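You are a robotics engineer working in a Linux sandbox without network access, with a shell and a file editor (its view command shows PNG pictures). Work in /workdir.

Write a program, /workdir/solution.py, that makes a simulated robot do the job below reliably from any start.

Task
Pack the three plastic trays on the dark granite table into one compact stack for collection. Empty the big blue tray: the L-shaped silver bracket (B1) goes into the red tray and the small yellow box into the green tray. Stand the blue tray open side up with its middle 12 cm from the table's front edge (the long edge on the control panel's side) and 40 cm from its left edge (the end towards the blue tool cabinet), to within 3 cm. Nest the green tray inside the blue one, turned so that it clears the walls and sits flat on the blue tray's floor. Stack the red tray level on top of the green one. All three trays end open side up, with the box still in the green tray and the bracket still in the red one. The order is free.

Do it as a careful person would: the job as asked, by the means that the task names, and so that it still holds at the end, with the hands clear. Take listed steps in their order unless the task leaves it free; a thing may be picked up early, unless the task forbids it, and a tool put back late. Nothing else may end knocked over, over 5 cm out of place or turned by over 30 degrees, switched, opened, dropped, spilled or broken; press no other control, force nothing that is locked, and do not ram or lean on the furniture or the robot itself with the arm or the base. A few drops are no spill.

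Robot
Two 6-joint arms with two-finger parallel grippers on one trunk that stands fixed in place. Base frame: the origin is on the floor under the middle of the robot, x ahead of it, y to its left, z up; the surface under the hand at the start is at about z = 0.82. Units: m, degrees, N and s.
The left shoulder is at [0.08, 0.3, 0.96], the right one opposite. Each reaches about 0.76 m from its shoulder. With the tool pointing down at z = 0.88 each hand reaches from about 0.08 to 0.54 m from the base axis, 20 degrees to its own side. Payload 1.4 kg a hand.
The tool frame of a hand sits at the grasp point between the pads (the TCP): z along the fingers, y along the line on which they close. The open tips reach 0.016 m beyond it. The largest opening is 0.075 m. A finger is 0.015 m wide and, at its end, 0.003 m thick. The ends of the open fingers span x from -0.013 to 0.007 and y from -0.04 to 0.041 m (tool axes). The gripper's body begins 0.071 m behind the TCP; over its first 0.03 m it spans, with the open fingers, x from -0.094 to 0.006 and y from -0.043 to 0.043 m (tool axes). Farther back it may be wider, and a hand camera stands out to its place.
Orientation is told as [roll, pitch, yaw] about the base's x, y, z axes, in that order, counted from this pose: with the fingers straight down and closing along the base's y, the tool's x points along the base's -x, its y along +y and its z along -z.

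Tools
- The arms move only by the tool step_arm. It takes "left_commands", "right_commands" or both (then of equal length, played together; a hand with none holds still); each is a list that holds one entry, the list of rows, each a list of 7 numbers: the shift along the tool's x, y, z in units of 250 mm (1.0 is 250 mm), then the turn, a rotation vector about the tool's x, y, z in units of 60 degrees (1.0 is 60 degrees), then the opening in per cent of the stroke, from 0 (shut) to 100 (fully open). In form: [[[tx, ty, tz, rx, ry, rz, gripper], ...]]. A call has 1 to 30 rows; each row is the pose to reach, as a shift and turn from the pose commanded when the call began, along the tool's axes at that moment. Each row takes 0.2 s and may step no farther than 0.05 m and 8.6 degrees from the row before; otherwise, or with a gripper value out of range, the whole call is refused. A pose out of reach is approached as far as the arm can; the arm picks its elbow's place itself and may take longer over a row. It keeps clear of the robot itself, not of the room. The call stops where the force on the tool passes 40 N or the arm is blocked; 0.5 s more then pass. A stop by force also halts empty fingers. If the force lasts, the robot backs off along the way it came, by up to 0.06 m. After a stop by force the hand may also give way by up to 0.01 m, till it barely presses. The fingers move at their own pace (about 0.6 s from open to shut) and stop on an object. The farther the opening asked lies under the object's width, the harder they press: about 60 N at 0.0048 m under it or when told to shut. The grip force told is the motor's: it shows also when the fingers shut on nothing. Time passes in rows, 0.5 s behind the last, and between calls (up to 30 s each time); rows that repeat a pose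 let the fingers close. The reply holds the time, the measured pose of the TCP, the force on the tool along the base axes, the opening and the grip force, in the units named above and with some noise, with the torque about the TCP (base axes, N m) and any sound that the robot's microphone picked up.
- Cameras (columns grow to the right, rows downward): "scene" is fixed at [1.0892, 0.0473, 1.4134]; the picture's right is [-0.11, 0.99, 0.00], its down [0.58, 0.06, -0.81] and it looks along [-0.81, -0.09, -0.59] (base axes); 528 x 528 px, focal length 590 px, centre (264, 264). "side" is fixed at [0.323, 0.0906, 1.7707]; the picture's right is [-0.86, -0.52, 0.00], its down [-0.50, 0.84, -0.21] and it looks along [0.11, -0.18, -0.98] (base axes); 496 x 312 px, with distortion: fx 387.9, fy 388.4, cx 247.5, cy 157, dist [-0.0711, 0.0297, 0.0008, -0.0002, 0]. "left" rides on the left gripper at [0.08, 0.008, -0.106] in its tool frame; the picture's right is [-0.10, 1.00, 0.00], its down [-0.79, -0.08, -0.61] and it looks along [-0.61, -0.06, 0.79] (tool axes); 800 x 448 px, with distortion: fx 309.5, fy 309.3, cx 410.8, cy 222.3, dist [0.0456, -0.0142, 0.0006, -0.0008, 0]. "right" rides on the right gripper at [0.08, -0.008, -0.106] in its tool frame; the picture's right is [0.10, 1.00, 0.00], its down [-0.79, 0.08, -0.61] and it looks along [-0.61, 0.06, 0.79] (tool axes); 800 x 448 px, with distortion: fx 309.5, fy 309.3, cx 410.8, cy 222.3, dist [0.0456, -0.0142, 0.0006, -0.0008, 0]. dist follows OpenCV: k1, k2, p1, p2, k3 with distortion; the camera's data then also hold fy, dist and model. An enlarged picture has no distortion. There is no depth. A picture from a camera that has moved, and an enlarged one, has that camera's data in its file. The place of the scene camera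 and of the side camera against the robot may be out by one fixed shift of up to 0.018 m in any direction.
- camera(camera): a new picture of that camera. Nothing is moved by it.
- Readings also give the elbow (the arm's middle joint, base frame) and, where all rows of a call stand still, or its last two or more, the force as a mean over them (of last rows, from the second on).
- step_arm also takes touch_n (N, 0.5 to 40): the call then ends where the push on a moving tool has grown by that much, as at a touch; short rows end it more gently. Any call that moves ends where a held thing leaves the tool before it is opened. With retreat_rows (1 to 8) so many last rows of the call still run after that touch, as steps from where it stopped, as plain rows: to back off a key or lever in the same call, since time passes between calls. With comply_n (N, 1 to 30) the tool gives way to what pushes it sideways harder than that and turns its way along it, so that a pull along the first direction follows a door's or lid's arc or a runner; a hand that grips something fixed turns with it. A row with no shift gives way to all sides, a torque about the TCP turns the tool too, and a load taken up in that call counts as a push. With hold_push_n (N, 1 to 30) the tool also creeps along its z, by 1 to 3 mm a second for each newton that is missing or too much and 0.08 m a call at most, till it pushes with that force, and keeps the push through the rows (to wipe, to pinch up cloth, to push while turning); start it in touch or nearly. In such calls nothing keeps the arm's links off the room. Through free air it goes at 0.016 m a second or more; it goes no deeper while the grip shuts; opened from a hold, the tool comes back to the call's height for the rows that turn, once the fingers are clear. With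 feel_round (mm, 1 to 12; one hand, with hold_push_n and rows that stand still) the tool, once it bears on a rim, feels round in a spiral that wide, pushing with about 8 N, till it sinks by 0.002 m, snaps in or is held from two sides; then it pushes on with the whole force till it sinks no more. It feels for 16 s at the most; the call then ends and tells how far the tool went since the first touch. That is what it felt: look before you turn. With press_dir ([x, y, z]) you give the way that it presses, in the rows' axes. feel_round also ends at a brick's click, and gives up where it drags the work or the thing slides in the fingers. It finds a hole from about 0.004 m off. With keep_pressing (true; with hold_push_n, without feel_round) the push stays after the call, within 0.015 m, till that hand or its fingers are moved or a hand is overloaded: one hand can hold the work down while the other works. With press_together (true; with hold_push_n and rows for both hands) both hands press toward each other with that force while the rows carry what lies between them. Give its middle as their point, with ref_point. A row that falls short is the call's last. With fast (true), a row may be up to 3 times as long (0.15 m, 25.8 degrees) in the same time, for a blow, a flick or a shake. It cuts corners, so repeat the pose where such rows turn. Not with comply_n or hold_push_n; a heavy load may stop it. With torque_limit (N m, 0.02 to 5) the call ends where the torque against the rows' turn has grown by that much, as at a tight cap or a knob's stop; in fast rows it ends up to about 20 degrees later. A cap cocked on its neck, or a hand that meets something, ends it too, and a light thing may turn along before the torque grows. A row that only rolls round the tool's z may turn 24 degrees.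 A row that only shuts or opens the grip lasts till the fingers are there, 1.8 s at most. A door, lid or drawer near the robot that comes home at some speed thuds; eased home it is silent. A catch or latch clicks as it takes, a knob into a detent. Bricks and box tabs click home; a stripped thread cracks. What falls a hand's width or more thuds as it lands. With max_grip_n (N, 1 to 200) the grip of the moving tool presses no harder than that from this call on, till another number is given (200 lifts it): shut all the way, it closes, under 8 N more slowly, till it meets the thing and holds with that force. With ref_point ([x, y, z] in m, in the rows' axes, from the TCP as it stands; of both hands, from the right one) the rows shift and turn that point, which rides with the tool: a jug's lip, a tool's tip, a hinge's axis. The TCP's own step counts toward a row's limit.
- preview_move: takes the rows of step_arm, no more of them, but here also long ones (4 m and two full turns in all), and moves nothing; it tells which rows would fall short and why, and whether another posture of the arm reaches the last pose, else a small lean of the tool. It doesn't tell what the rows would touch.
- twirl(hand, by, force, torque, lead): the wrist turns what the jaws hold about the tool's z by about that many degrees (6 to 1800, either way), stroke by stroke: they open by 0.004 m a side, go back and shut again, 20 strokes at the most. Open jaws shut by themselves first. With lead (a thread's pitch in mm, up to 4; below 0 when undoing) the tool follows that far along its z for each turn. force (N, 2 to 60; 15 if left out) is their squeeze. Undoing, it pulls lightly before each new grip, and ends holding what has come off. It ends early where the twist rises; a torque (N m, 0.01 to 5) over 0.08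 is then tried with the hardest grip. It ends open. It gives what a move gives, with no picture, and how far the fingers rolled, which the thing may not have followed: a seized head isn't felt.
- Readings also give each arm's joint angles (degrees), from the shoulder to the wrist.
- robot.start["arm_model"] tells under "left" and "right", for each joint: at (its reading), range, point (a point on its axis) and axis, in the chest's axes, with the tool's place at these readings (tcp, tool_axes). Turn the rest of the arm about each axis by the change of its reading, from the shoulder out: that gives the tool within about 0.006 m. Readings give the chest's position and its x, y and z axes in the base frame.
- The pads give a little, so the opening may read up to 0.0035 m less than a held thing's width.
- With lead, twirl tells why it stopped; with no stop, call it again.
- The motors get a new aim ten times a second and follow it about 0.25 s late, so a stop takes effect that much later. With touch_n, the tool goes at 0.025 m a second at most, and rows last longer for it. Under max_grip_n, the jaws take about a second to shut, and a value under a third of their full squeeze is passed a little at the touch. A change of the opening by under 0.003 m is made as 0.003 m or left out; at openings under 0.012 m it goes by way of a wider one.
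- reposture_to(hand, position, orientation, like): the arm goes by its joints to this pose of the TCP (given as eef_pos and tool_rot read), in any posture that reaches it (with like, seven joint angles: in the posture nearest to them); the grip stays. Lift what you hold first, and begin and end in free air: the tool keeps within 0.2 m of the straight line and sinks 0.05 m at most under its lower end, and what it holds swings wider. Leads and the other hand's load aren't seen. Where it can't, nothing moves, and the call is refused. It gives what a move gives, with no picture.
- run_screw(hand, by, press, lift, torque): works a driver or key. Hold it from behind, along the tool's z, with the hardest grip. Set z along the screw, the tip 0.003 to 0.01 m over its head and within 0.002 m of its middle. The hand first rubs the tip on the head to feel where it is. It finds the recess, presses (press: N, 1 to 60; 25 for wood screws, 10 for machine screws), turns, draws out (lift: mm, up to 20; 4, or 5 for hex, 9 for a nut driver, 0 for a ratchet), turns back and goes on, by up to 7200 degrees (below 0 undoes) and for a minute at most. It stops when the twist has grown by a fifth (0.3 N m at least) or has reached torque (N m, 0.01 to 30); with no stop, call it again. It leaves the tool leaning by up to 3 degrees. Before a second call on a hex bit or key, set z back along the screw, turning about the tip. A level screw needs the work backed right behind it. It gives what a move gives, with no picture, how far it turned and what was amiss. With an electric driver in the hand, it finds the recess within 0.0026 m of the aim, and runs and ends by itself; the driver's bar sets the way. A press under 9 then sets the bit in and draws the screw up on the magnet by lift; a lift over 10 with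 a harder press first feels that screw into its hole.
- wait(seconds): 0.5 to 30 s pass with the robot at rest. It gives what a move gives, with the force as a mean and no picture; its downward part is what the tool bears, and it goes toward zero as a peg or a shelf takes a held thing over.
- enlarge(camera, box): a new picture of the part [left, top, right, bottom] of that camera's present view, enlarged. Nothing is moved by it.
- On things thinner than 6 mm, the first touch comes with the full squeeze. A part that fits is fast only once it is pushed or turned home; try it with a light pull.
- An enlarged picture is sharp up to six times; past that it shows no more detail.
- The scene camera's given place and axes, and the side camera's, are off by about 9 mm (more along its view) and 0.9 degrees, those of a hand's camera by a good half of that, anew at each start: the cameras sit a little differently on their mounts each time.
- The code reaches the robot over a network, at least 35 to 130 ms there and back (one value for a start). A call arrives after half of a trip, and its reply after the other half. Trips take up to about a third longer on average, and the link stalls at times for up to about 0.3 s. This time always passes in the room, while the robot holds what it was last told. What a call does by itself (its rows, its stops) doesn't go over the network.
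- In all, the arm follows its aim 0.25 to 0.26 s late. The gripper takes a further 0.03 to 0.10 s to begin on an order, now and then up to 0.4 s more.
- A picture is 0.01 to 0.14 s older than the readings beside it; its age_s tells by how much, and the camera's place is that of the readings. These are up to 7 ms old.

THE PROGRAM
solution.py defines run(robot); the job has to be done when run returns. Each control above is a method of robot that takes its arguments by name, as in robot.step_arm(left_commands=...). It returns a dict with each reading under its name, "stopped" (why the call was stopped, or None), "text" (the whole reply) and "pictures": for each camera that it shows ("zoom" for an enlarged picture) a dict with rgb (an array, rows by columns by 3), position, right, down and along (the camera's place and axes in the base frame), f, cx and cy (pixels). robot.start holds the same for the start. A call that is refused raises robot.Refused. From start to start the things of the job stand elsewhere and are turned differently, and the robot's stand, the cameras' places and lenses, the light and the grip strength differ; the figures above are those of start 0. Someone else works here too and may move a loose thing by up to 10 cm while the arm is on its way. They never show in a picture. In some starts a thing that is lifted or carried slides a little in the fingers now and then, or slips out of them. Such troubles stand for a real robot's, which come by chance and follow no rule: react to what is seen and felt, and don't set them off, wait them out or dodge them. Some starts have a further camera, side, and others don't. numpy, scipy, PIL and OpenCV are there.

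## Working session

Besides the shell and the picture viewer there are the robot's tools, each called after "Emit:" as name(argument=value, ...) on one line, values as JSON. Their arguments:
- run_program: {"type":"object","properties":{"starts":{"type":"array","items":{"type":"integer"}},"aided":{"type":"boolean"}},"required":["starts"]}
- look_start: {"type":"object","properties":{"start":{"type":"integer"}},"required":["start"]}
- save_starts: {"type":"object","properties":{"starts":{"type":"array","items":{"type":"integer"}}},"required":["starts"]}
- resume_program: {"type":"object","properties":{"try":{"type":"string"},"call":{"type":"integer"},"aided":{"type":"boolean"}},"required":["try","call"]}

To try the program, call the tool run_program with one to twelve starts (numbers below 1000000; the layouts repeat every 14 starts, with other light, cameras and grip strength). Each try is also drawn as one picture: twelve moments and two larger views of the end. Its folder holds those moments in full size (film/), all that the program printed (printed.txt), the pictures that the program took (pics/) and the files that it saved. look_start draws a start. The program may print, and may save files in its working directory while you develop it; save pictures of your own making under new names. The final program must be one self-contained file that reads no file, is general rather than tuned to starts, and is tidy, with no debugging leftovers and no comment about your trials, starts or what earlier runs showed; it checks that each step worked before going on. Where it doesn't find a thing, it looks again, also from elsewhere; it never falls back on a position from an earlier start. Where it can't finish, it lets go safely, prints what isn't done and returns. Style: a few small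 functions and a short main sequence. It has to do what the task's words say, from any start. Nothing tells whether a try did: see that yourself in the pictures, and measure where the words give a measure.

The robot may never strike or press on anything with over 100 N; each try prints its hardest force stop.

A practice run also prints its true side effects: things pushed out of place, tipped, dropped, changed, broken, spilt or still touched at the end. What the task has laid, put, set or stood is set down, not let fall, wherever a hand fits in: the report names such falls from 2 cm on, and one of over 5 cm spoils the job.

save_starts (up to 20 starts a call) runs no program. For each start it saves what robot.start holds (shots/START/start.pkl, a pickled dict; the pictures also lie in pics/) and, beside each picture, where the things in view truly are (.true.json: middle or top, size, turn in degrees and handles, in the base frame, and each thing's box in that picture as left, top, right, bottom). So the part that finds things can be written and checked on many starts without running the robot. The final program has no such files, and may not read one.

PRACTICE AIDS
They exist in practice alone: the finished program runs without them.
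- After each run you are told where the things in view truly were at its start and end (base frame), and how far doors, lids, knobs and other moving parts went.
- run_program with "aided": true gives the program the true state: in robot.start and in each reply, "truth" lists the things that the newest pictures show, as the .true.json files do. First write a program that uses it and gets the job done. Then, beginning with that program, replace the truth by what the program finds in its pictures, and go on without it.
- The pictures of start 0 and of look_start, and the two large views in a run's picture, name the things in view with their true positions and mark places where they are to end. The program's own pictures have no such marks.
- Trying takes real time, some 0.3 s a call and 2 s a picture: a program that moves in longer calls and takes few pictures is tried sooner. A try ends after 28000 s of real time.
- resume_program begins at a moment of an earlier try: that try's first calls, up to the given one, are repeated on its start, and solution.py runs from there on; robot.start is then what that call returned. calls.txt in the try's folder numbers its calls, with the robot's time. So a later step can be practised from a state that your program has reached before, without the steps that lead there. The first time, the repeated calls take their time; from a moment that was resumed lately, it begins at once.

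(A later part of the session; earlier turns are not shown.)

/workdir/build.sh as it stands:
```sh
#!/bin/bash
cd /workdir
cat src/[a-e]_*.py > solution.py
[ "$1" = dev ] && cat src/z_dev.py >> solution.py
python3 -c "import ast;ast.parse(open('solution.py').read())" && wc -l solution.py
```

```bash
cd /workdir && cat src/e_job.py
```

```text
# ---------------------------------------------------------------- choosing a way to move a thing

# grip is the tool's pose in the thing's frame, and spot the thing's new pose in its base's frame.
Way = collections.namedtuple("Way", "cost thing hand grip width opening base spot")
Step = collections.namedtuple("Step", "thing base spots")


def goal_of(way):
    return way.spot if way.base is None else way.base.pose @ way.spot


def grip_on(thing, x, y, yaw, pitch):
    """The tool's pose in the thing's frame, with the pads round (x, y) and the tips clear of the floor."""
    tool = tool_pose([0, 0, 0], yaw, pitch)
    tips = max(thing.size[2] - 0.02, 0.011) if thing.is_tray else 0.003
    tool[:3, 3] = *([x, y] - transform(tool, PAD)[:2]), tips - transform(tool, FINGER_INNER)[:, 2].min()
    return tool


def awkwardness(hand, tool):
    """Grows as the tool turns away from the arm's own direction and as the arm stretches."""
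    outward = (tool[:3, 3] - hand.arm.points[0])[:2]
    turned = 1 - np.cos(heading(tool) - np.arctan2(outward[1], outward[0]))
    return 2 * turned + 10 * np.linalg.norm(outward)


def clearance(points, things):
    """The least distance from the points to the things, each taken as solid from its top down."""
    solid = np.vstack([transform(thing.pose, thing.solid) for thing in things])
    points = points[points[:, 2] < solid[:, 2].max() + 0.01]
    distances = np.hypot(cdist(points[:, :2], solid[:, :2]), np.maximum(points[:, 2:] - solid[:, 2], 0))
    return distances.min(initial=0.01)


def others(world, thing):
    return [other for other in world.known if other is not thing and not other.rides_on(thing)]


def passing_height(world, thing, goal):
    """How high the thing's underside has to be to get from where it is to the goal."""
    poses = [level_pose(place, yaw) for place in np.linspace(thing.pose[:3, 3], goal[:3, 3], 8)
             for yaw in np.arange(0, 180, 30 if not thing is world.blue else 180) * DEG + yaw_of(goal)]
    tops = [other.top for other in others(world, thing) if any(overlap(thing, pose, other, 0.004) for pose in poses)]
    return max(tops + [goal[2, 3]]) + 0.018


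def all_ways(world, thing, base, spots):
    for hand, hold, flip, pitch, spot in itertools.product(
            world.hands, thing.holds, (0, np.pi), np.array([-5, 5, 15, 25, 35, 45]) * DEG, spots):
        x, y, yaw, width, cost = hold
        grip = grip_on(thing, x, y, yaw + flip, pitch)
        way = Way(0, thing, hand, grip, width, min(width + (0.024 if thing.is_tray else 0.013), STROKE), base, spot)
        start, end = thing.pose @ grip, goal_of(way) @ grip
        beyond = max(start[0, 3] - thing.pose[0, 3] - 0.02, 0)
        cost += awkwardness(hand, start) + awkwardness(hand, end) + abs(pitch - 12 * DEG) / (12 * DEG) + 100 * beyond
        yield way._replace(cost=cost)


def best_way(world, thing, base, spots):
    """The easiest way that is in reach and leaves room for the fingers at both ends; None if there is none."""
    best = None
    for way in sorted(all_ways(world, thing, base, spots), key=lambda way: way.cost):
        if best and way.cost >= best.cost:
            break
        start, end = thing.pose @ way.grip, goal_of(way) @ way.grip
        middle = between(start, end, 0.5, np.linalg.inv(way.grip)[:3, 3])
        if all(way.hand.reaches(raised(tool, lift), 0.008) for lift in (0.055, 0) for tool in (start, end, middle)):
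            parts = way.hand.parts(way.opening)
            room = min(clearance(transform(start, parts), world.known),
                       clearance(transform(end, parts), others(world, thing)))
            cost = way.cost + (max(0.008 - room, 0) / 0.0025) ** 2
            if room > 0.001 and not (best and cost >= best.cost):
                best = way._replace(cost=cost)
    return best


# ---------------------------------------------------------------- taking, carrying and letting go

def grips(way):
    """Whether the shut fingers stand as far apart as the thing is thick."""
    return 0.4 * way.width < way.hand.gap < way.width + 0.007


def take(world, way):
    """Closes in on the thing, looking at each stage, and pinches it. Says whether it is held."""
    hand, thing, planned = way.hand, way.thing, way.thing.pose
    hand.opening = way.opening
    rim = max(other.top for other in world.known if overlap(thing, thing.pose, other, 0.03))
    hover = rim + 0.028 - (thing.pose @ way.grip)[2, 3]
    for back, lift, within in ((0.04, hover + 0.04, 0.03), (0, hover, 0.005), (0, 0, 0.004)):
        for _ in range(3):
            if not hand.move(backed(raised(thing.pose @ way.grip, lift), back), 0.02 if back else 0.01):
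                return False
            seen = world.look(hand)
            may_be_hidden = seen and not back and not thing.is_tray
            if not (thing in seen or may_be_hidden) or off_by(thing.pose, planned) > 0.02:
                return False
            miss = local(backed(raised(thing.pose @ way.grip, lift), back), hand.pose[:3, 3])
            if np.all(np.abs(miss) < within * np.array([1.3, 0.8, 2 if lift else 1])):
                break
    hand.grip(0, 200 if thing.is_tray else 30)
    if grips(way):
        hand.held, hand.in_hand, thing.flat = thing, np.linalg.inv(hand.pose) @ thing.pose, False
    return hand.held is thing


def check(world, way):
    """Looks at how the thing sits in the fingers now, and at whether its base is still where it was."""
    hand, thing = way.hand, way.thing
    world.shift(thing, hand.pose @ hand.in_hand)
    if not grips(way):
        raise Slipped
    arrived = way.base is not None and apart(thing.pose, way.base.pose) < 0.05
    seen = world.look(hand, thing.pose if arrived and thing.is_tray else None)
    if arrived and way.base not in seen:
        world.scan(world.scene_view(), [way.base])


def lower(hand, tool, deepest=0.02):
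    """Lets the hand down past this pose till it stalls, so that what it holds bears lightly on something."""
    for depth in np.arange(0.007, deepest, 0.005):
        if not hand.move(raised(tool, -depth), 0.007) or hand.pose[2, 3] > tool[2, 3] - depth + 0.005:
            break


def carry(world, way):
    """Lifts the held thing just clear, brings it over its goal in stages and sets it down. Says whether it is there.

    The scene camera tells distance poorly. A tray that has touched down shows by how much, and the aim allows for it.
    """
    hand, thing = way.hand, way.thing
    stacking, bias = thing.is_tray and way.base is not None, np.eye(4)
    within = 0.004 if stacking else 0.008
    for _ in range(14):
        goal = bias @ goal_of(way)
        height, lowered = passing_height(world, thing, goal), False
        tool = with_height(goal, height) @ np.linalg.inv(hand.in_hand)
        if not hand.reaches(tool):
            return False
        if thing.pose[2, 3] < height - 0.007:
            hand.settle(raised(hand.pose, height - thing.pose[2, 3]), 0.005)
        elif off_by(thing.pose, goal) > within:
            hand.move(between(hand.pose, tool, 1 / (apart(thing.pose, goal) // 0.16 + 1), hand.in_hand[:3, 3]), 0.015)
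        else:
            lower(hand, goal @ np.linalg.inv(hand.in_hand))
            lowered = True
        check(world, way)
        high, sight = thing.pose[2, 3] - goal_of(way)[2, 3], thing.pose[:3, 3] - world.scene_pose[:3, 3]
        if lowered and high < 0.012:
            bias = pose_at(stacking * sight * high / sight[2])
            if off_by(thing.pose, bias @ goal_of(way)) < within + 0.003:
                return True
    return False


def set_down(world, hand):
    """Lowers the held thing on to whatever is under it."""
    pose = hand.pose @ hand.in_hand
    goal = level_pose([*pose[:2, 3], world.support(hand.held, pose)[1]], yaw_of(pose))
    lower(hand, goal @ np.linalg.inv(hand.in_hand))
    world.shift(hand.held, hand.pose @ hand.in_hand)


def let_go(world, way):
    """Opens the fingers, looks at how the thing lies and takes the hand away."""
    hand, thing = way.hand, way.thing
    if hand.held:
        world.seat(thing)
        hand.held, thing.flat = None, False
    if hand.opening < way.opening:
        hand.grip(way.opening)
    rise_clear(world, hand)
    hand.move(backed(raised(hand.pose, 0.03), 0.04))
    thing.lost = thing not in world.look(hand, thing.pose)
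    park(world, hand)


def pinch_top(world, hand, item, points):
    """Pinches the points where they are narrowest, with the tips just over the rims. Says whether it holds."""
    item.pose = level_pose([*points.mean(0)[:2], TABLE_Z])
    rim = max([tray.top for tray in world.trays if overlap(item, item.pose, tray, 0.02)] + [TABLE_Z + 0.025])
    tools = [tool_pose([*item.pose[:2, 3], rim + 0.02], yaw * DEG, pitch * DEG)
             for yaw in range(-120, 121, 10) for pitch in (10, 25, 40)]
    tools.sort(key=lambda tool: 2000 * local(tool, points)[:, 1].std() + awkwardness(hand, tool) + 10 * tool[2, 2])
    tool = next((tool for tool in tools if hand.reaches(tool) and hand.reaches(raised(tool, 0.065))), None)
    if tool is None or not (hand.move(raised(tool, 0.05)) and world.look(hand) and hand.settle(tool, 0.003, 0.008)):
        return False
    hand.grip(0, 30)
    return hand.gap > 0.008


def salvage(world, way):
    """Deals with an item that has landed on its edge, on a rim or against one.

    It is taken by its top and let down askew in its tray, so that it comes to lie flat there.
    """
    hand, item = way.hand, way.thing
    for _ in range(4):
        points = jutting(look_round(world, item.pose), item)
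        if points is None:
            return
        if pinch_top(world, hand, item, points):
            above = raised(hand.pose, 0.065)
            end = with_height(goal_of(way) @ way.grip @ pose_at(0, turn([30 * DEG, 0, 0])), above[2, 3])
            if hand.settle(above, 0.005) and hand.settle(end, 0.005):
                item.pose = goal_of(way)
            lower(hand, raised(hand.pose, -0.045), 0.055)
        hand.grip(min(hand.gap + 0.016, STROKE))
        park(world, hand)


def move_thing(world, way):
    """One attempt to bring the thing to its goal; it goes back where it was if it can't get there."""
    try:
        if take(world, way):
            origin = way.thing.pose
            if not carry(world, way) and not carry(world, way._replace(base=None, spot=origin)):
                set_down(world, way.hand)
    except Slipped:
        print(f"The {way.thing.name} slipped out of the fingers.")
    let_go(world, way)
    if way.thing.lost and not way.thing.is_tray:
        salvage(world, way)


# ---------------------------------------------------------------- the job

def turns(z, yaws):
    return [level_pose([0, 0, z], yaw * DEG) for yaw in yaws]


def goals_of(step):
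    return step.spots if step.base is None else [step.base.pose @ spot for spot in step.spots]


def is_done(step, within):
    thing = step.thing
    return thing.base is step.base and thing.flat and min(off_by(thing.pose, goal) for goal in goals_of(step)) < within


def steps_left(world):
    """The steps that are not done. Red lies crosswise, so that it bridges green's rim."""
    blue, green, red = world.things[:3]
    steps = [(Step(blue, None, [world.place @ spot for spot in turns(0, (0, 180))]), 0.017),
             (Step(world.bracket, red, turns(FLOOR, range(0, 360, 45))), np.inf),
             (Step(world.box, green, turns(FLOOR, range(0, 360, 45))), np.inf),
             (Step(green, blue, turns(FLOOR, (0, 180))), 0.02),
             (Step(red, green, turns(green.size[2], (90, 270))), 0.008)]
    return [step for step, within in steps if not is_done(step, within)]


def aside(world, thing):
    """The step that puts a small tray on a free part of the table near the stack, or another thing in the blue tray."""
    if not thing.is_tray:
        return Step(thing, world.blue, turns(FLOOR, range(0, 360, 45)))
    spots = [world.place @ pose_at([side * distance, 0, 0]) @ spot
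             for side in (1, -1) for distance in (0.19, 0.23, 0.27) for spot in turns(0, range(0, 360, 90))]
    return Step(thing, None, [spot for spot in spots if off_by(spot, thing.pose) > 0.025
                              and not any(overlap(thing, spot, other, 0.015) for other in others(world, thing))])


def plan(world, step):
    """The way to do the step, or else to clear its goal or to bring what it needs within one hand's reach."""
    thing, base = step.thing, step.base
    small = world.green, world.red
    blockers = [tray for tray in small if tray in others(world, thing) and overlap(thing, goals_of(step)[0], tray, 0.006)
                and not (base and (base is tray or base.rides_on(tray)))]
    nearer = [base] * (base in small and base.base is None) + [thing] * (thing is not world.blue)
    for option in [aside(world, tray) for tray in blockers] or [step] + [aside(world, each) for each in nearer]:
        way = best_way(world, *option)
        if way:
            return way
    raise Unfinished(f"no hand can bring the {thing.name} to its place")


def pack(world):
    for _ in range(ATTEMPTS):
        overview(world)
        steps = steps_left(world)
        if not steps:
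            return
        move_thing(world, plan(world, steps[0]))
    raise Unfinished("too many attempts")


def give_up(world, reason):
    """Tells what isn't done, sets down what is held and takes the hands away."""
    undone = [step.thing for step in steps_left(world)] if world.place is not None else world.things
    print(f"Stopped: {reason}. Not in place: {', '.join(thing.name for thing in undone)}.")
    for hand in world.hands:
        with contextlib.suppress(Unfinished, world.robot.Refused):
            if hand.held:
                set_down(world, hand)
                hand.grip(min(hand.gap + 0.02, STROKE))
                hand.held = None
            park(world, hand)


def run(robot):
    world = World(robot)
    try:
        survey(world)
        pack(world)
        print("The trays are stacked, with the box in the green one and the bracket in the red one.")
    except (Unfinished, robot.Refused) as reason:
        give_up(world, reason)
```

```bash
cd /workdir && ./build.sh && awk 'length>120{print FILENAME": "FNR": "length}' solution.py; cat src/z_dev.py; cat summ.py; cat x_drop.py
```

```text
1302 solution.py
solution.py: 1262: 121


# ---- development logging
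import pickle, time, traceback
NAMES = ('incoming tray', 'pass tray', 'reject tray', 'stylus box', 'angle bracket')
BUDGET = 400
LOGF, PICS, TRUTH, SHOTS, SNAPS = [None], [], {}, [], []
def state(w):
    ix = lambda t: None if t is None else w.things.index(t)
    return dict(things=[(t.pose, ix(t.base), t.flat, t.lost, t.face) for t in w.things], scene=w.scene_pose, place=w.place, n=w.robot.n, shot=len(SHOTS),
                hands=[dict({k: getattr(h, k) for k in ('error', 'usual_error', 'reading', 'gap', 'in_hand', 'mount')}, held=ix(h.held)) for h in w.hands])
def log(*a): print(*a, file=LOGF[0], flush=True)
def f3(v, k=1000): return '(' + ','.join('%.0f' % (x * k) for x in v) + ')'
def describe(world, seen):
    out = []
    for th, n in zip(world.things, NAMES):
        if th.pose is None: out.append(th.name[:3] + ' NONE'); continue
        p = transform(th.pose, np.array([.007, .006 * th.face, 0]) if th is world.bracket else np.zeros(3)); per = 360 if th is world.bracket else 180
        s = '%s%s%s %s %.0f t%.0f' % (th.name[:3], '*' if th in seen else '', '' if th.flat else '!', f3(p - [0, 0, .82]), yaw_of(th.pose) / DEG, tilt_of(th.pose) / DEG)
        if n in TRUTH:
            t = TRUTH[n]; c = p + th.pose[:3, 2] * th.size[2] / 2
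            s += ' e%s%.0f T%.0f' % (f3(c - t['centre']), (yaw_of(th.pose) / DEG - t['yaw'] + per / 2) % per - per / 2, t.get('tilt', 0))
        out.append(s)
    return ' | '.join(out)
def overlay(world, v):
    im = np.clip(v.image * (0.6 + 0.4 * v.open[..., None]), 0, 255).astype(np.uint8).copy()
    for t in world.known:
        if t is not world.bracket:
            P, n, g = edges(v, t, world.trays, 4)
        else:
            P = transform(t.pose, at_height(along(BRACKET_CONTOUR * [1, t.face], .004, True), .015)); g = np.zeros(len(P))
        for u, x in zip(v.pixels(P), g): cv2.circle(im, tuple(np.clip(u * 16, -1e5, 1e5).round().astype(int)), 16, (255, 255, 0) if abs(x) < 1.5 else (255, 0, 255), -1, cv2.LINE_AA, 4)
    return im[:, :, ::-1]
class Spy:
    def __init__(s, robot): s.r = robot; s.start = robot.start; s.Refused = robot.Refused; s.n = 0
    def __getattr__(s, name):
        def call(**k):
            s.n += 1
            if s.n > BUDGET: raise RuntimeError('call budget')
            r = getattr(s.r, name)(**k)
            for cam, p in (r.get('pictures') or {}).items(): SHOTS.append((cam, {a: b for a, b in p.items() if a != 'rgb'}))
            if 'truth' in r and name != 'step_arm': TRUTH.update({t['name']: t for t in r['truth']})
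            if name == 'step_arm':
                side = 'left' if 'left_commands' in k else 'right'; rows = k[side + '_commands'][0]
                extra = [l for l in r['text'].split('\n') if l and not l.startswith(('time', 'left', 'right', 'chest'))]
                log('   #%d %s rows %d len %.0f g%.0f -> %s rot %s F %s gap %.1f t %.0f' % (s.n, side, len(rows), 250 * np.linalg.norm(rows[-1][:3]), rows[-1][6], f3(r[side + '_eef_pos']), f3(r[side + '_tool_rot'], 1), f3(r[side + '_ft_force'], 1), r[side + '_finger_gap'] * 1000, r['time']), r['stopped'] or '', extra or '')
            return r
        return call
_scan, _run, _best, _look, _place, _move = World.scan, run, best_way, World.look, find_place, Hand.move
def note(self, view, seen, t):
    name = 'v%03d_%d.jpg' % (self.robot.n, len(PICS)); PICS.append(name); cv2.imwrite(name, overlay(self, view))
    log('SEE', name, '%.1fs' % t, describe(self, seen))
def scan(self, view, things=None):
    s = state(self); t = time.process_time(); seen = _scan(self, view, things); note(self, view, seen, time.process_time() - t)
    SNAPS.append(('scan', s, None, dict(TRUTH)))
    return seen
def look(self, hand, around=None):
    s = state(self); t = time.process_time(); seen = _look(self, hand, around); note(self, hand.last_view, seen, time.process_time() - t)
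    SNAPS.append(('look', s, (hand.side, around), dict(TRUTH)))
    log('  hand', hand.side, 'err', f3(hand.error[:3]), f3(hand.error[3:], 1 / DEG), ('held seen %s in hand %s' % (hand.held in seen, f3(local(hand.held.pose, transform(hand.pose, PAD))))) if hand.held else '')
    return seen
def move(self, target, stride=0.02):
    ok = _move(self, target, stride); log('  miss', f3(difference(self.pose, target)[:3])); return ok
_play, _carry, _take = Hand.play, carry, take
INJECT, RNG, DONE, FUSE = 'slip', np.random.default_rng(), set(), [None]
def carry(world, way):
    if 'slip' in INJECT and way.thing not in DONE and RNG.random() < (0.75 if way.thing.is_tray else 0.25):
        DONE.add(way.thing); FUSE[0] = int(RNG.integers(4, 40))
    if 'shift' in INJECT and way.base and ('b', way.thing) not in DONE and way.base.base is None and way.base is not world.blue and RNG.random() < 0.6:
        DONE.add(('b', way.thing)); fake(world, way.base)
    try: return _carry(world, way)
    finally: FUSE[0] = None
def fake(world, t):
    a = RNG.uniform(0, 6.28); r = RNG.uniform(.02, .09); log('INJECT shift', t.name, '%.0f' % (1000 * r))
    world.shift(t, nudged(t.pose, np.r_[r * np.cos(a), r * np.sin(a), 0, 0, 0, RNG.uniform(-.4, .4)]))
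def take(world, way):
    if 'shift' in INJECT and way.thing.is_tray and ('t', way.thing) not in DONE and RNG.random() < 0.6:
        DONE.add(('t', way.thing)); fake(world, way.thing)
    return _take(world, way)
def play(self, poses, **o):
    if FUSE[0] is None or not self.held: return _play(self, poses, **o)
    k = FUSE[0]; FUSE[0] -= len(poses)
    if FUSE[0] >= 0: return _play(self, poses, **o)
    FUSE[0] = None; log('INJECT slip', self.held.name, 'row', k, 'of', len(poses))
    poses = (list(poses) + [poses[-1]] * 3)[:30]
    rows = [[*(difference(p, np.eye(4)) / np.repeat([0.25, 60 * DEG], 3)).tolist(), min(100, 100 * (self.gap + .008) / STROKE) if k <= i < k + 3 else 0] for i, p in enumerate(poses[:k + 3])]
    self.read(self.robot.step_arm(**{self.side + '_commands': [rows]})); self.grip(0, 30); return False
Hand.play = play
_mt = move_thing
COUNT = collections.Counter()
def move_thing(world, way):
    COUNT[way.thing] += 1
    if COUNT[way.thing] > 4: raise RuntimeError('repeats')
    _mt(world, way)
def best_way(world, thing, base, spots):
    t = time.process_time(); w = _best(world, thing, base, spots); t = time.process_time() - t
    if w: log('PLAN', thing.name, '->', base and base.name, w.hand.side, 'grip', f3(w.grip[:3, 3]), 'pitch %.0f' % (np.arccos(-w.grip[2, 2]) / DEG), 'heading %.0f -> %.0f' % (heading(thing.pose @ w.grip) / DEG, heading(goal_of(w) @ w.grip) / DEG), 'cost %.1f %.1fs' % (w.cost, t))
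    else: log('PLAN', thing.name, 'none')
    return w
def find_place(world, scene):
    p = _place(world, scene); t = TRUTH.get('granite table')
    log('PLACE', f3(p[:3, 3]), '%.1f' % (yaw_of(p) / DEG), t and f3(p[:2, 3] - t['centre'][:2] - [-.49, .43]))
    return p
World.scan, World.look, Hand.move = scan, look, move
def run(robot):
    LOGF[0] = open('dev.txt', 'w'); PICS.clear(); TRUTH.clear(); SHOTS.clear(); SNAPS.clear(); COUNT.clear(); DONE.clear()
    TRUTH.update({t['name']: t for t in robot.start.get('truth', [])})
    try: _run(Spy(robot))
    except Exception:
        log(traceback.format_exc()); print(traceback.format_exc()[-100:])
    start = dict(robot.start, pictures={c: {a: b for a, b in p.items() if a != 'rgb'} for c, p in robot.start['pictures'].items()})
    pickle.dump((start, SHOTS, SNAPS), open('snaps.pkl', 'wb'))
import sys,glob,re,os
for d in sorted(glob.glob(f'runs/{sys.argv[1]}_*'),key=lambda d:int(d.split('start')[1])):
    if not os.path.exists(d+'/dev.txt'): print(d,'no dev', open(d+'/printed.txt').read()[-200:]); continue
    L=open(d+'/dev.txt').read().split('\n'); n=0; out=[]
    for l in L:
        m=re.match(r'\s+#(\d+)|SEE v(\d+)',l)
        if m: n=int(m.group(1) or m.group(2))
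        if l.startswith('PLAN'):
            m=re.match(r'PLAN (\w+).*-> (\w+).* (left|right) grip (\S+) pitch (\d+) heading (\S+) -> (\S+) cost (\S+)',l)
            out.append('%d:%s>%s %s p%s h%s>%s c%s'%((n,m.group(1),m.group(2)[:3],m.group(3)[0].upper())+m.groups()[4:]) if m else l)
        elif l.startswith('PLACE'): out.append(l)
        elif l.startswith('INJECT'): out.append('%d:**'%n+l[7:])
        elif 'stopped' in l or 'sound' in l or 'heard' in l: out.append('%d:!!'%n+re.sub(r'.*gap \S+ t \d+','',l)[:90])
    print(d.split('/')[1],'calls',n,'|',' | '.join(out)); print('    ',open(d+'/printed.txt').read().strip()[-300:].replace('\n',' / '))

INJECT = ''
BUDGET = 900
def state_of(world, name):
    tr = TRUTH[name]; c = np.array(tr['centre'])
    t = max(world.trays, key=lambda t: -np.max(np.abs(local(t.pose, c)[:2]) - t.size[:2] / 2))
    return '%s T%d z%s %s%+.0f' % (name[-3:], tr['tilt'], f3(np.array(tr['foot_top_z']) - .82), t.name[:3], -1000 * np.max(np.abs(local(t.pose, c)[:2]) - t.size[:2] / 2))
CUR = [None, None]
_pinch = pinch_top
def pinch_top(world, hand, item, points):
    s = state_of(*CUR); ok = _pinch(world, hand, item, points); log('INJECT pinch@%d' % world.robot.n, s, 'gap %.0f' % (1000 * hand.gap)); return ok
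_pack = pack
def pack(world):
    overview(world); move_thing(world, plan(world, steps_left(world)[0]))
    B = world.bracket, world.red, 'angle bracket'; X = world.box, world.green, 'stylus box'
    for item, tray, name in (B, X, B, B, X, B):
        overview(world); CUR[:] = world, name
        if TRUTH[name]['foot_top_z'][1] > .85: continue
        way = best_way(world, item, tray, turns(FLOOR, range(0, 360, 45)))
        if not way: continue
        if not take(world, way): let_go(world, way); continue
        hand = way.hand; goal = goal_of(way); line = np.linspace(item.pose[:3, 3], goal[:3, 3], 200)
        if item.base is tray: line = np.linspace(goal[:3, 3], world.blue.pose[:3, 3], 200)
        t = tray if RNG.random() < .6 or item.base is None else world.blue
        d = np.max(np.abs(local(t.pose, line)[:, :2]) - t.size[:2] / 2, 1); i = np.argmin(np.abs(d - RNG.uniform(-.008, .008)))
        hand.settle(raised(hand.pose, .873 - item.pose[2, 3]), .005)
        spot = level_pose([*line[i, :2], .873], yaw_of(item.pose) + i / 200 * difference(goal, item.pose)[5])
        hand.settle(spot @ np.linalg.inv(hand.in_hand), .005); world.shift(item, hand.pose @ hand.in_hand)
        let_go(world, way); log('INJECT drop', state_of(world, name))
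        if item.lost: salvage(world, way)
        log('INJECT end', state_of(world, name))
    COUNT.clear(); _pack(world)
```

Emit:
run_program(starts=[47,48,49,50,51,52])

```text
start 47: the program ran to its end; ended at 199 s after 141 calls; force stops 0; side effects: none; picture: runs/022_start47/film.png
truly, at the start (base frame, m): angle bracket middle [0.578, 0.076, 0.831], turned -90.0 degrees; reject tray middle [0.463, 0.262, 0.837], turned -129.0 degrees; stylus box middle [0.575, -0.014, 0.832], turned 0.0 degrees; pass tray middle [0.437, -0.248, 0.837], turned -44.0 degrees; incoming tray middle [0.545, 0.048, 0.834], turned -90.0 degrees; granite table middle [0.95, -0.38, 0.755], turned -90.0 degrees; program dial middle [0.64, -0.244, 0.852], turned to 0.0 degrees (shut 0.0, open 150.0); minus y key middle [0.646, -0.328, 0.847], slid to -0.0 (shut 0.0, open 0.003); speed dial middle [0.64, -0.178, 0.852], turned to 75.0 degrees (shut 0.0, open 150.0); down key middle [0.654, -0.404, 0.847], slid to -0.0 (shut 0.0, open 0.003); minus x key middle [0.676, -0.298, 0.847], slid to -0.0 (shut 0.0, open 0.003); plus x key middle [0.676, -0.358, 0.847], slid to -0.0 (shut 0.0, open 0.003); park key middle [0.654, -0.45, 0.847], slid to -0.0 (shut 0.0, open 0.003); plus y key middle [0.706, -0.328, 0.847], slid to -0.0 (shut 0.0, open 0.003); back light switch middle [0.706, -0.24, 0.846], turned to -11.0 degrees (shut -11.0, open 11.0); run key middle [0.654, -0.49, 0.847], slid to -0.0 (shut 0.0, open 0.003)
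truly, at the end (base frame, m): angle bracket middle [0.463, 0.044, 0.87], turned -134.0 degrees; reject tray middle [0.46, 0.054, 0.876], turned 180.0 degrees; stylus box middle [0.462, 0.052, 0.836], turned -47.0 degrees; pass tray middle [0.461, 0.053, 0.841], turned -90.0 degrees; incoming tray middle [0.46, 0.051, 0.834], turned -90.0 degrees; granite table middle [0.95, -0.38, 0.755], turned -90.0 degrees; minus y key middle [0.646, -0.328, 0.847], slid to -0.0 (shut 0.0, open 0.003); down key middle [0.654, -0.404, 0.847], slid to -0.0 (shut 0.0, open 0.003); park key middle [0.654, -0.45, 0.847], slid to -0.0 (shut 0.0, open 0.003); program dial middle [0.64, -0.244, 0.852], turned to 0.0 degrees (shut 0.0, open 150.0); run key middle [0.654, -0.49, 0.847], slid to -0.0 (shut 0.0, open 0.003); plus x key middle [0.676, -0.358, 0.847], slid to -0.0 (shut 0.0, open 0.003); minus x key middle [0.676, -0.298, 0.847], slid to -0.0 (shut 0.0, open 0.003); up key middle [0.701, -0.404, 0.847], slid to -0.0 (shut 0.0, open 0.003); speed dial middle [0.64, -0.178, 0.852], turned to 75.0 degrees (shut 0.0, open 150.0); zero key middle [0.701, -0.45, 0.847], slid to -0.0 (shut 0.0, open 0.003)
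truly, parts that move: program dial turns from 0 (shut) to 150 (open) degrees: 0 at the start, 0 to 0 on the way, 0 at the end; minus y key slides from 0 (shut) to 3 (open) mm: -0 at the start, -0 to -0 on the way, -0 at the end; speed dial turns from 0 (shut) to 150 (open) degrees: 75 at the start, 75 to 75 on the way, 75 at the end; down key slides from 0 (shut) to 3 (open) mm: -0 at the start, -0 to -0 on the way, -0 at the end; minus x key slides from 0 (shut) to 3 (open) mm: -0 at the start, -0 to -0 on the way, -0 at the end; plus x key slides from 0 (shut) to 3 (open) mm: -0 at the start, -0 to -0 on the way, -0 at the end; park key slides from 0 (shut) to 3 (open) mm: -0 at the start, -0 to -0 on the way, -0 at the end; plus y key slides from 0 (shut) to 3 (open) mm: -0 at the start, -0 to -0 on the way, -0 at the end
The trays are stacked, with the box in the green one and the bracket in the red one.

start 48: the program ran to its end; ended at 224 s after 157 calls; force stops 0; side effects: none; picture: runs/022_start48/film.png
truly, at the start (base frame, m): angle bracket middle [0.632, -0.025, 0.831], turned -90.0 degrees; reject tray middle [0.499, 0.166, 0.837], turned 124.0 degrees; stylus box middle [0.629, -0.115, 0.832], turned 0.0 degrees; pass tray middle [0.518, -0.331, 0.837], turned 20.0 degrees; incoming tray middle [0.599, -0.053, 0.834], turned -90.0 degrees; granite table middle [0.95, -0.48, 0.755], turned -90.0 degrees; speed dial middle [0.64, -0.278, 0.852], turned to 75.0 degrees (shut 0.0, open 150.0); program dial middle [0.64, -0.344, 0.852], turned to 0.0 degrees (shut 0.0, open 150.0); minus y key middle [0.646, -0.428, 0.847], slid to -0.0 (shut 0.0, open 0.003); minus x key middle [0.676, -0.398, 0.847], slid to -0.0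 (shut 0.0, open 0.003); dome light switch middle [0.706, -0.305, 0.846], turned to -11.0 degrees (shut -11.0, open 11.0); back light switch middle [0.706, -0.34, 0.846], turned to -11.0 degrees (shut -11.0, open 11.0); ring light switch middle [0.706, -0.27, 0.846], turned to 11.0 degrees (shut -11.0, open 11.0); plus x key middle [0.676, -0.458, 0.847], slid to -0.0 (shut 0.0, open 0.003); down key middle [0.654, -0.504, 0.847], slid to -0.0 (shut 0.0, open 0.003); plus y key middle [0.706, -0.428, 0.847], slid to -0.0 (shut 0.0, open 0.003)
truly, at the end (base frame, m): angle bracket middle [0.466, -0.064, 0.87], turned -132.0 degrees; reject tray middle [0.462, -0.05, 0.876], turned 1.0 degrees; stylus box middle [0.461, -0.02, 0.836], turned 55.0 degrees; pass tray middle [0.461, -0.048, 0.841], turned 90.0 degrees; incoming tray middle [0.461, -0.048, 0.834], turned -90.0 degrees; granite table middle [0.95, -0.48, 0.755], turned -90.0 degrees; program dial middle [0.64, -0.344, 0.852], turned to 0.0 degrees (shut 0.0, open 150.0); minus y key middle [0.646, -0.428, 0.847], slid to -0.0 (shut 0.0, open 0.003); speed dial middle [0.64, -0.278, 0.852], turned to 75.0 degrees (shut 0.0, open 150.0); minus x key middle [0.676, -0.398, 0.847], slid to -0.0 (shut 0.0, open 0.003); down key middle [0.654, -0.504, 0.847], slid to -0.0 (shut 0.0, open 0.003); plus x key middle [0.676, -0.458, 0.847], slid to -0.0 (shut 0.0, open 0.003); park key middle [0.654, -0.55, 0.847], slid to -0.0 (shut 0.0, open 0.003); back light switch middle [0.706, -0.34, 0.846], turned to -11.0 degrees (shut -11.0, open 11.0); plus y key middle [0.706, -0.428, 0.847], slid to -0.0 (shut 0.0, open 0.003); dome light switch middle [0.706, -0.305, 0.846], turned to -11.0 degrees (shut -11.0,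 open 11.0)
truly, parts that move: speed dial turns from 0 (shut) to 150 (open) degrees: 75 at the start, 75 to 75 on the way, 75 at the end; program dial turns from 0 (shut) to 150 (open) degrees: 0 at the start, 0 to 0 on the way, 0 at the end; minus y key slides from 0 (shut) to 3 (open) mm: -0 at the start, -0 to -0 on the way, -0 at the end; minus x key slides from 0 (shut) to 3 (open) mm: -0 at the start, -0 to -0 on the way, -0 at the end; dome light switch turns from -11 (shut) to 11 (open) degrees: -11 at the start, -11 to -11 on the way, -11 at the end; back light switch turns from -11 (shut) to 11 (open) degrees: -11 at the start, -11 to -11 on the way, -11 at the end; ring light switch turns from -11 (shut) to 11 (open) degrees: 11 at the start, 11 to 11 on the way, 11 at the end; plus x key slides from 0 (shut) to 3 (open) mm: -0 at the start, -0 to -0 on the way, -0 at the end
The red tray slipped out of the fingers.
The trays are stacked, with the box in the green one and the bracket in the red one.

start 49: the program ran to its end; ended at 210 s after 141 calls; force stops 0; side effects: none; picture: runs/022_start49/film.png
truly, at the start (base frame, m): angle bracket middle [0.569, -0.041, 0.831], turned -90.0 degrees; reject tray middle [0.47, 0.185, 0.837], turned 0.0 degrees; stylus box middle [0.566, -0.131, 0.832], turned 0.0 degrees; pass tray middle [0.481, -0.322, 0.837], turned -11.0 degrees; incoming tray middle [0.536, -0.069, 0.834], turned -90.0 degrees; granite table middle [0.95, -0.48, 0.755], turned -90.0 degrees; speed dial middle [0.64, -0.278, 0.852], turned to 75.0 degrees (shut 0.0, open 150.0); program dial middle [0.64, -0.344, 0.852], turned to 0.0 degrees (shut 0.0, open 150.0); minus y key middle [0.646, -0.428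, 0.847], slid to -0.0 (shut 0.0, open 0.003); minus x key middle [0.676, -0.398, 0.847], slid to -0.0 (shut 0.0, open 0.003); dome light switch middle [0.706, -0.305, 0.846], turned to -11.0 degrees (shut -11.0, open 11.0); ring light switch middle [0.706, -0.27, 0.846], turned to 11.0 degrees (shut -11.0, open 11.0); back light switch middle [0.706, -0.34, 0.846], turned to -11.0 degrees (shut -11.0, open 11.0); plus x key middle [0.676, -0.458, 0.847], slid to -0.0 (shut 0.0, open 0.003); down key middle [0.654, -0.504, 0.847], slid to -0.0 (shut 0.0, open 0.003); plus y key middle [0.706, -0.428, 0.847], slid to -0.0 (shut 0.0, open 0.003)
truly, at the end (base frame, m): angle bracket middle [0.476, -0.039, 0.87], turned 2.0 degrees; reject tray middle [0.462, -0.046, 0.876], turned 1.0 degrees; stylus box middle [0.463, -0.046, 0.836], turned 90.0 degrees; pass tray middle [0.462, -0.046, 0.841], turned 90.0 degrees; incoming tray middle [0.46, -0.048, 0.834], turned -89.0 degrees; granite table middle [0.95, -0.48, 0.755], turned -90.0 degrees; program dial middle [0.64, -0.344, 0.852], turned to 0.0 degrees (shut 0.0, open 150.0); speed dial middle [0.64, -0.278, 0.852], turned to 75.0 degrees (shut 0.0, open 150.0); minus y key middle [0.646, -0.428, 0.847], slid to -0.0 (shut 0.0, open 0.003); minus x key middle [0.676, -0.398, 0.847], slid to -0.0 (shut 0.0, open 0.003); down key middle [0.654, -0.504, 0.847], slid to -0.0 (shut 0.0, open 0.003); plus x key middle [0.676, -0.458, 0.847], slid to -0.0 (shut 0.0, open 0.003); back light switch middle [0.706, -0.34, 0.846], turned to -11.0 degrees (shut -11.0, open 11.0); dome light switch middle [0.706, -0.305, 0.846], turned to -11.0 degrees (shut -11.0, open 11.0); park key middle [0.654, -0.55, 0.847], slid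 to -0.0 (shut 0.0, open 0.003); plus y key middle [0.706, -0.428, 0.847], slid to -0.0 (shut 0.0, open 0.003)
truly, parts that move: speed dial turns from 0 (shut) to 150 (open) degrees: 75 at the start, 75 to 75 on the way, 75 at the end; program dial turns from 0 (shut) to 150 (open) degrees: 0 at the start, 0 to 0 on the way, 0 at the end; minus y key slides from 0 (shut) to 3 (open) mm: -0 at the start, -0 to -0 on the way, -0 at the end; minus x key slides from 0 (shut) to 3 (open) mm: -0 at the start, -0 to -0 on the way, -0 at the end; dome light switch turns from -11 (shut) to 11 (open) degrees: -11 at the start, -11 to -11 on the way, -11 at the end; ring light switch turns from -11 (shut) to 11 (open) degrees: 11 at the start, 11 to 11 on the way, 11 at the end; back light switch turns from -11 (shut) to 11 (open) degrees: -11 at the start, -11 to -11 on the way, -11 at the end; plus x key slides from 0 (shut) to 3 (open) mm: -0 at the start, -0 to -0 on the way, -0 at the end
The trays are stacked, with the box in the green one and the bracket in the red one.

start 50: the program ran to its end; ended at 196 s after 136 calls; force stops 0; side effects: none; picture: runs/022_start50/film.png
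truly, at the start (base frame, m): angle bracket middle [0.621, 0.002, 0.831], turned -90.0 degrees; reject tray middle [0.474, 0.158, 0.837], turned -17.0 degrees; stylus box middle [0.618, -0.088, 0.832], turned 0.0 degrees; pass tray middle [0.535, -0.336, 0.837], turned 13.0 degrees; incoming tray middle [0.588, -0.026, 0.834], turned -90.0 degrees; granite table middle [1.0, -0.48, 0.755], turned -90.0 degrees; speed dial middle [0.69, -0.278, 0.852], turned to 75.0 degrees (shut 0.0, open 150.0); program dial middle [0.69, -0.344, 0.852], turned to 0.0 degrees (shut 0.0, open 150.0); minus y key middle [0.696, -0.428, 0.847], slid to -0.0 (shut 0.0, open 0.003); minus x key middle [0.726, -0.398, 0.847], slid to -0.0 (shut 0.0, open 0.003); dome light switch middle [0.756, -0.305, 0.846], turned to -11.0 degrees (shut -11.0, open 11.0); ring light switch middle [0.756, -0.27, 0.846], turned to 11.0 degrees (shut -11.0, open 11.0); back light switch middle [0.756, -0.34, 0.846], turned to -11.0 degrees (shut -11.0, open 11.0); plus x key middle [0.726, -0.458, 0.847], slid to -0.0 (shut 0.0, open 0.003); down key middle [0.704, -0.504, 0.847], slid to -0.0 (shut 0.0, open 0.003); plus y key middle [0.756, -0.428, 0.847], slid to -0.0 (shut 0.0, open 0.003)
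truly, at the end (base frame, m): angle bracket middle [0.528, -0.05, 0.87], turned -89.0 degrees; reject tray middle [0.517, -0.043, 0.876], turned 0.0 degrees; stylus box middle [0.517, -0.042, 0.836], turned 90.0 degrees; pass tray middle [0.515, -0.041, 0.841], turned 90.0 degrees; incoming tray middle [0.516, -0.045, 0.834], turned -90.0 degrees; granite table middle [1.0, -0.48, 0.755], turned -90.0 degrees; program dial middle [0.69, -0.344, 0.852], turned to 0.0 degrees (shut 0.0, open 150.0); minus y key middle [0.696, -0.428, 0.847], slid to -0.0 (shut 0.0, open 0.003); speed dial middle [0.69, -0.278, 0.852], turned to 75.0 degrees (shut 0.0, open 150.0); down key middle [0.704, -0.504, 0.847], slid to -0.0 (shut 0.0, open 0.003); minus x key middle [0.726, -0.398, 0.847], slid to -0.0 (shut 0.0, open 0.003); plus x key middle [0.726, -0.458, 0.847], slid to -0.0 (shut 0.0, open 0.003); park key middle [0.704, -0.55, 0.847], slid to -0.0 (shut 0.0, open 0.003); back light switch middle [0.756, -0.34, 0.846], turned to -11.0 degrees (shut -11.0, open 11.0); plus y key middle [0.756, -0.428, 0.847], slid to -0.0 (shut 0.0, open 0.003); dome light switch middle [0.756, -0.305, 0.846], turned to -11.0 degrees (shut -11.0, open 11.0)
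truly, parts that move: speed dial turns from 0 (shut) to 150 (open) degrees: 75 at the start, 75 to 75 on the way, 75 at the end; program dial turns from 0 (shut) to 150 (open) degrees: 0 at the start, 0 to 0 on the way, 0 at the end; minus y key slides from 0 (shut) to 3 (open) mm: -0 at the start, -0 to -0 on the way, -0 at the end; minus x key slides from 0 (shut) to 3 (open) mm: -0 at the start, -0 to -0 on the way, -0 at the end; dome light switch turns from -11 (shut) to 11 (open) degrees: -11 at the start, -11 to -11 on the way, -11 at the end; ring light switch turns from -11 (shut) to 11 (open) degrees: 11 at the start, 11 to 11 on the way, 11 at the end; back light switch turns from -11 (shut) to 11 (open) degrees: -11 at the start, -11 to -11 on the way, -11 at the end; plus x key slides from 0 (shut) to 3 (open) mm: -0 at the start, -0 to -0 on the way, -0 at the end
The trays are stacked, with the box in the green one and the bracket in the red one.

start 51: the program ran to its end; ended at 246 s after 158 calls; force stops 0; side effects: none; picture: runs/022_start51/film.png
truly, at the start (base frame, m): angle bracket middle [0.604, 0.083, 0.831], turned -90.0 degrees; reject tray middle [0.518, 0.272, 0.837], turned -157.0 degrees; stylus box middle [0.601, -0.007, 0.832], turned 0.0 degrees; pass tray middle [0.46, -0.193, 0.837], turned 14.0 degrees; incoming tray middle [0.571, 0.055, 0.834], turned -90.0 degrees; granite table middle [0.95, -0.43, 0.755], turned -90.0 degrees; program dial middle [0.64, -0.294, 0.852], turned to 0.0 degrees (shut 0.0, open 150.0); speed dial middle [0.64, -0.228, 0.852], turned to 75.0 degrees (shut 0.0, open 150.0); minus y key middle [0.646, -0.378, 0.847], slid to -0.0 (shut 0.0, open 0.003); minus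 x key middle [0.676, -0.348, 0.847], slid to -0.0 (shut 0.0, open 0.003); back light switch middle [0.706, -0.29, 0.846], turned to -11.0 degrees (shut -11.0, open 11.0); dome light switch middle [0.706, -0.255, 0.846], turned to -11.0 degrees (shut -11.0, open 11.0); plus y key middle [0.706, -0.378, 0.847], slid to -0.0 (shut 0.0, open 0.003); ring light switch middle [0.706, -0.22, 0.846], turned to 11.0 degrees (shut -11.0, open 11.0); run key middle [0.654, -0.54, 0.847], slid to -0.0 (shut 0.0, open 0.003); zero key middle [0.701, -0.5, 0.847], slid to -0.0 (shut 0.0, open 0.003)
truly, at the end (base frame, m): angle bracket middle [0.449, -0.022, 0.87], turned -157.0 degrees; reject tray middle [0.457, 0.005, 0.876], turned -180.0 degrees; stylus box middle [0.454, 0.014, 0.836], turned 90.0 degrees; pass tray middle [0.456, 0.004, 0.841], turned 91.0 degrees; incoming tray middle [0.455, 0.002, 0.834], turned -89.0 degrees; granite table middle [0.95, -0.43, 0.755], turned -90.0 degrees; program dial middle [0.64, -0.294, 0.852], turned to 0.0 degrees (shut 0.0, open 150.0); minus y key middle [0.646, -0.378, 0.847], slid to -0.0 (shut 0.0, open 0.003); speed dial middle [0.64, -0.228, 0.852], turned to 75.0 degrees (shut 0.0, open 150.0); down key middle [0.654, -0.454, 0.847], slid to -0.0 (shut 0.0, open 0.003); minus x key middle [0.676, -0.348, 0.847], slid to -0.0 (shut 0.0, open 0.003); plus x key middle [0.676, -0.408, 0.847], slid to -0.0 (shut 0.0, open 0.003); park key middle [0.654, -0.5, 0.847], slid to -0.0 (shut 0.0, open 0.003); run key middle [0.654, -0.54, 0.847], slid to -0.0 (shut 0.0, open 0.003); plus y key middle [0.706, -0.378, 0.847], slid to -0.0 (shut 0.0, open 0.003); back light switch middle [0.706, -0.29, 0.846], turned to -11.0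 degrees (shut -11.0, open 11.0)
truly, parts that move: program dial turns from 0 (shut) to 150 (open) degrees: 0 at the start, 0 to 0 on the way, 0 at the end; speed dial turns from 0 (shut) to 150 (open) degrees: 75 at the start, 75 to 75 on the way, 75 at the end; minus y key slides from 0 (shut) to 3 (open) mm: -0 at the start, -0 to -0 on the way, -0 at the end; minus x key slides from 0 (shut) to 3 (open) mm: -0 at the start, -0 to -0 on the way, -0 at the end; back light switch turns from -11 (shut) to 11 (open) degrees: -11 at the start, -11 to -11 on the way, -11 at the end; dome light switch turns from -11 (shut) to 11 (open) degrees: -11 at the start, -11 to -11 on the way, -11 at the end; plus y key slides from 0 (shut) to 3 (open) mm: -0 at the start, -0 to -0 on the way, -0 at the end; ring light switch turns from -11 (shut) to 11 (open) degrees: 11 at the start, 11 to 11 on the way, 11 at the end
The bracket slipped out of the fingers.
The trays are stacked, with the box in the green one and the bracket in the red one.

start 52: the program ran to its end; ended at 188 s after 134 calls; force stops 0; side effects: none; picture: runs/022_start52/film.png
truly, at the start (base frame, m): angle bracket middle [0.589, 0.063, 0.831], turned -90.0 degrees; reject tray middle [0.51, 0.28, 0.837], turned 69.0 degrees; stylus box middle [0.586, -0.027, 0.832], turned 0.0 degrees; pass tray middle [0.466, -0.184, 0.837], turned 128.0 degrees; incoming tray middle [0.556, 0.035, 0.834], turned -90.0 degrees; granite table middle [0.9, -0.38, 0.755], turned -90.0 degrees; program dial middle [0.59, -0.244, 0.852], turned to 0.0 degrees (shut 0.0, open 150.0); minus y key middle [0.596, -0.328, 0.847], slid to -0.0 (shut 0.0, open 0.003); speed dial middle [0.59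, -0.178, 0.852], turned to 75.0 degrees (shut 0.0, open 150.0); minus x key middle [0.626, -0.298, 0.847], slid to -0.0 (shut 0.0, open 0.003); down key middle [0.604, -0.404, 0.847], slid to -0.0 (shut 0.0, open 0.003); plus x key middle [0.626, -0.358, 0.847], slid to -0.0 (shut 0.0, open 0.003); park key middle [0.604, -0.45, 0.847], slid to -0.0 (shut 0.0, open 0.003); plus y key middle [0.656, -0.328, 0.847], slid to -0.0 (shut 0.0, open 0.003); back light switch middle [0.656, -0.24, 0.846], turned to -11.0 degrees (shut -11.0, open 11.0); up key middle [0.651, -0.404, 0.847], slid to -0.0 (shut 0.0, open 0.003)
truly, at the end (base frame, m): angle bracket middle [0.42, 0.039, 0.87], turned -91.0 degrees; reject tray middle [0.413, 0.048, 0.876], turned -1.0 degrees; stylus box middle [0.414, 0.05, 0.836], turned 0.0 degrees; pass tray middle [0.414, 0.052, 0.841], turned 90.0 degrees; incoming tray middle [0.412, 0.05, 0.834], turned -90.0 degrees; granite table middle [0.9, -0.38, 0.755], turned -90.0 degrees; minus y key middle [0.596, -0.328, 0.847], slid to -0.0 (shut 0.0, open 0.003); down key middle [0.604, -0.404, 0.847], slid to -0.0 (shut 0.0, open 0.003); program dial middle [0.59, -0.244, 0.852], turned to 0.0 degrees (shut 0.0, open 150.0); park key middle [0.604, -0.45, 0.847], slid to -0.0 (shut 0.0, open 0.003); plus x key middle [0.626, -0.358, 0.847], slid to -0.0 (shut 0.0, open 0.003); minus x key middle [0.626, -0.298, 0.847], slid to -0.0 (shut 0.0, open 0.003); run key middle [0.604, -0.49, 0.847], slid to -0.0 (shut 0.0, open 0.003); speed dial middle [0.59, -0.178, 0.852], turned to 75.0 degrees (shut 0.0, open 150.0); up key middle [0.651, -0.404, 0.847], slid to -0.0 (shut 0.0, open 0.003); plus y key middle [0.656, -0.328, 0.847], slid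 to -0.0 (shut 0.0, open 0.003)
truly, parts that move: program dial turns from 0 (shut) to 150 (open) degrees: 0 at the start, 0 to 0 on the way, 0 at the end; minus y key slides from 0 (shut) to 3 (open) mm: -0 at the start, -0 to -0 on the way, -0 at the end; speed dial turns from 0 (shut) to 150 (open) degrees: 75 at the start, 75 to 75 on the way, 75 at the end; minus x key slides from 0 (shut) to 3 (open) mm: -0 at the start, -0 to -0 on the way, -0 at the end; down key slides from 0 (shut) to 3 (open) mm: -0 at the start, -0 to -0 on the way, -0 at the end; plus x key slides from 0 (shut) to 3 (open) mm: -0 at the start, -0 to -0 on the way, -0 at the end; park key slides from 0 (shut) to 3 (open) mm: -0 at the start, -0 to -0 on the way, -0 at the end; plus y key slides from 0 (shut) to 3 (open) mm: -0 at the start, -0 to -0 on the way, -0 at the end
The trays are stacked, with the box in the green one and the bracket in the red one.
```

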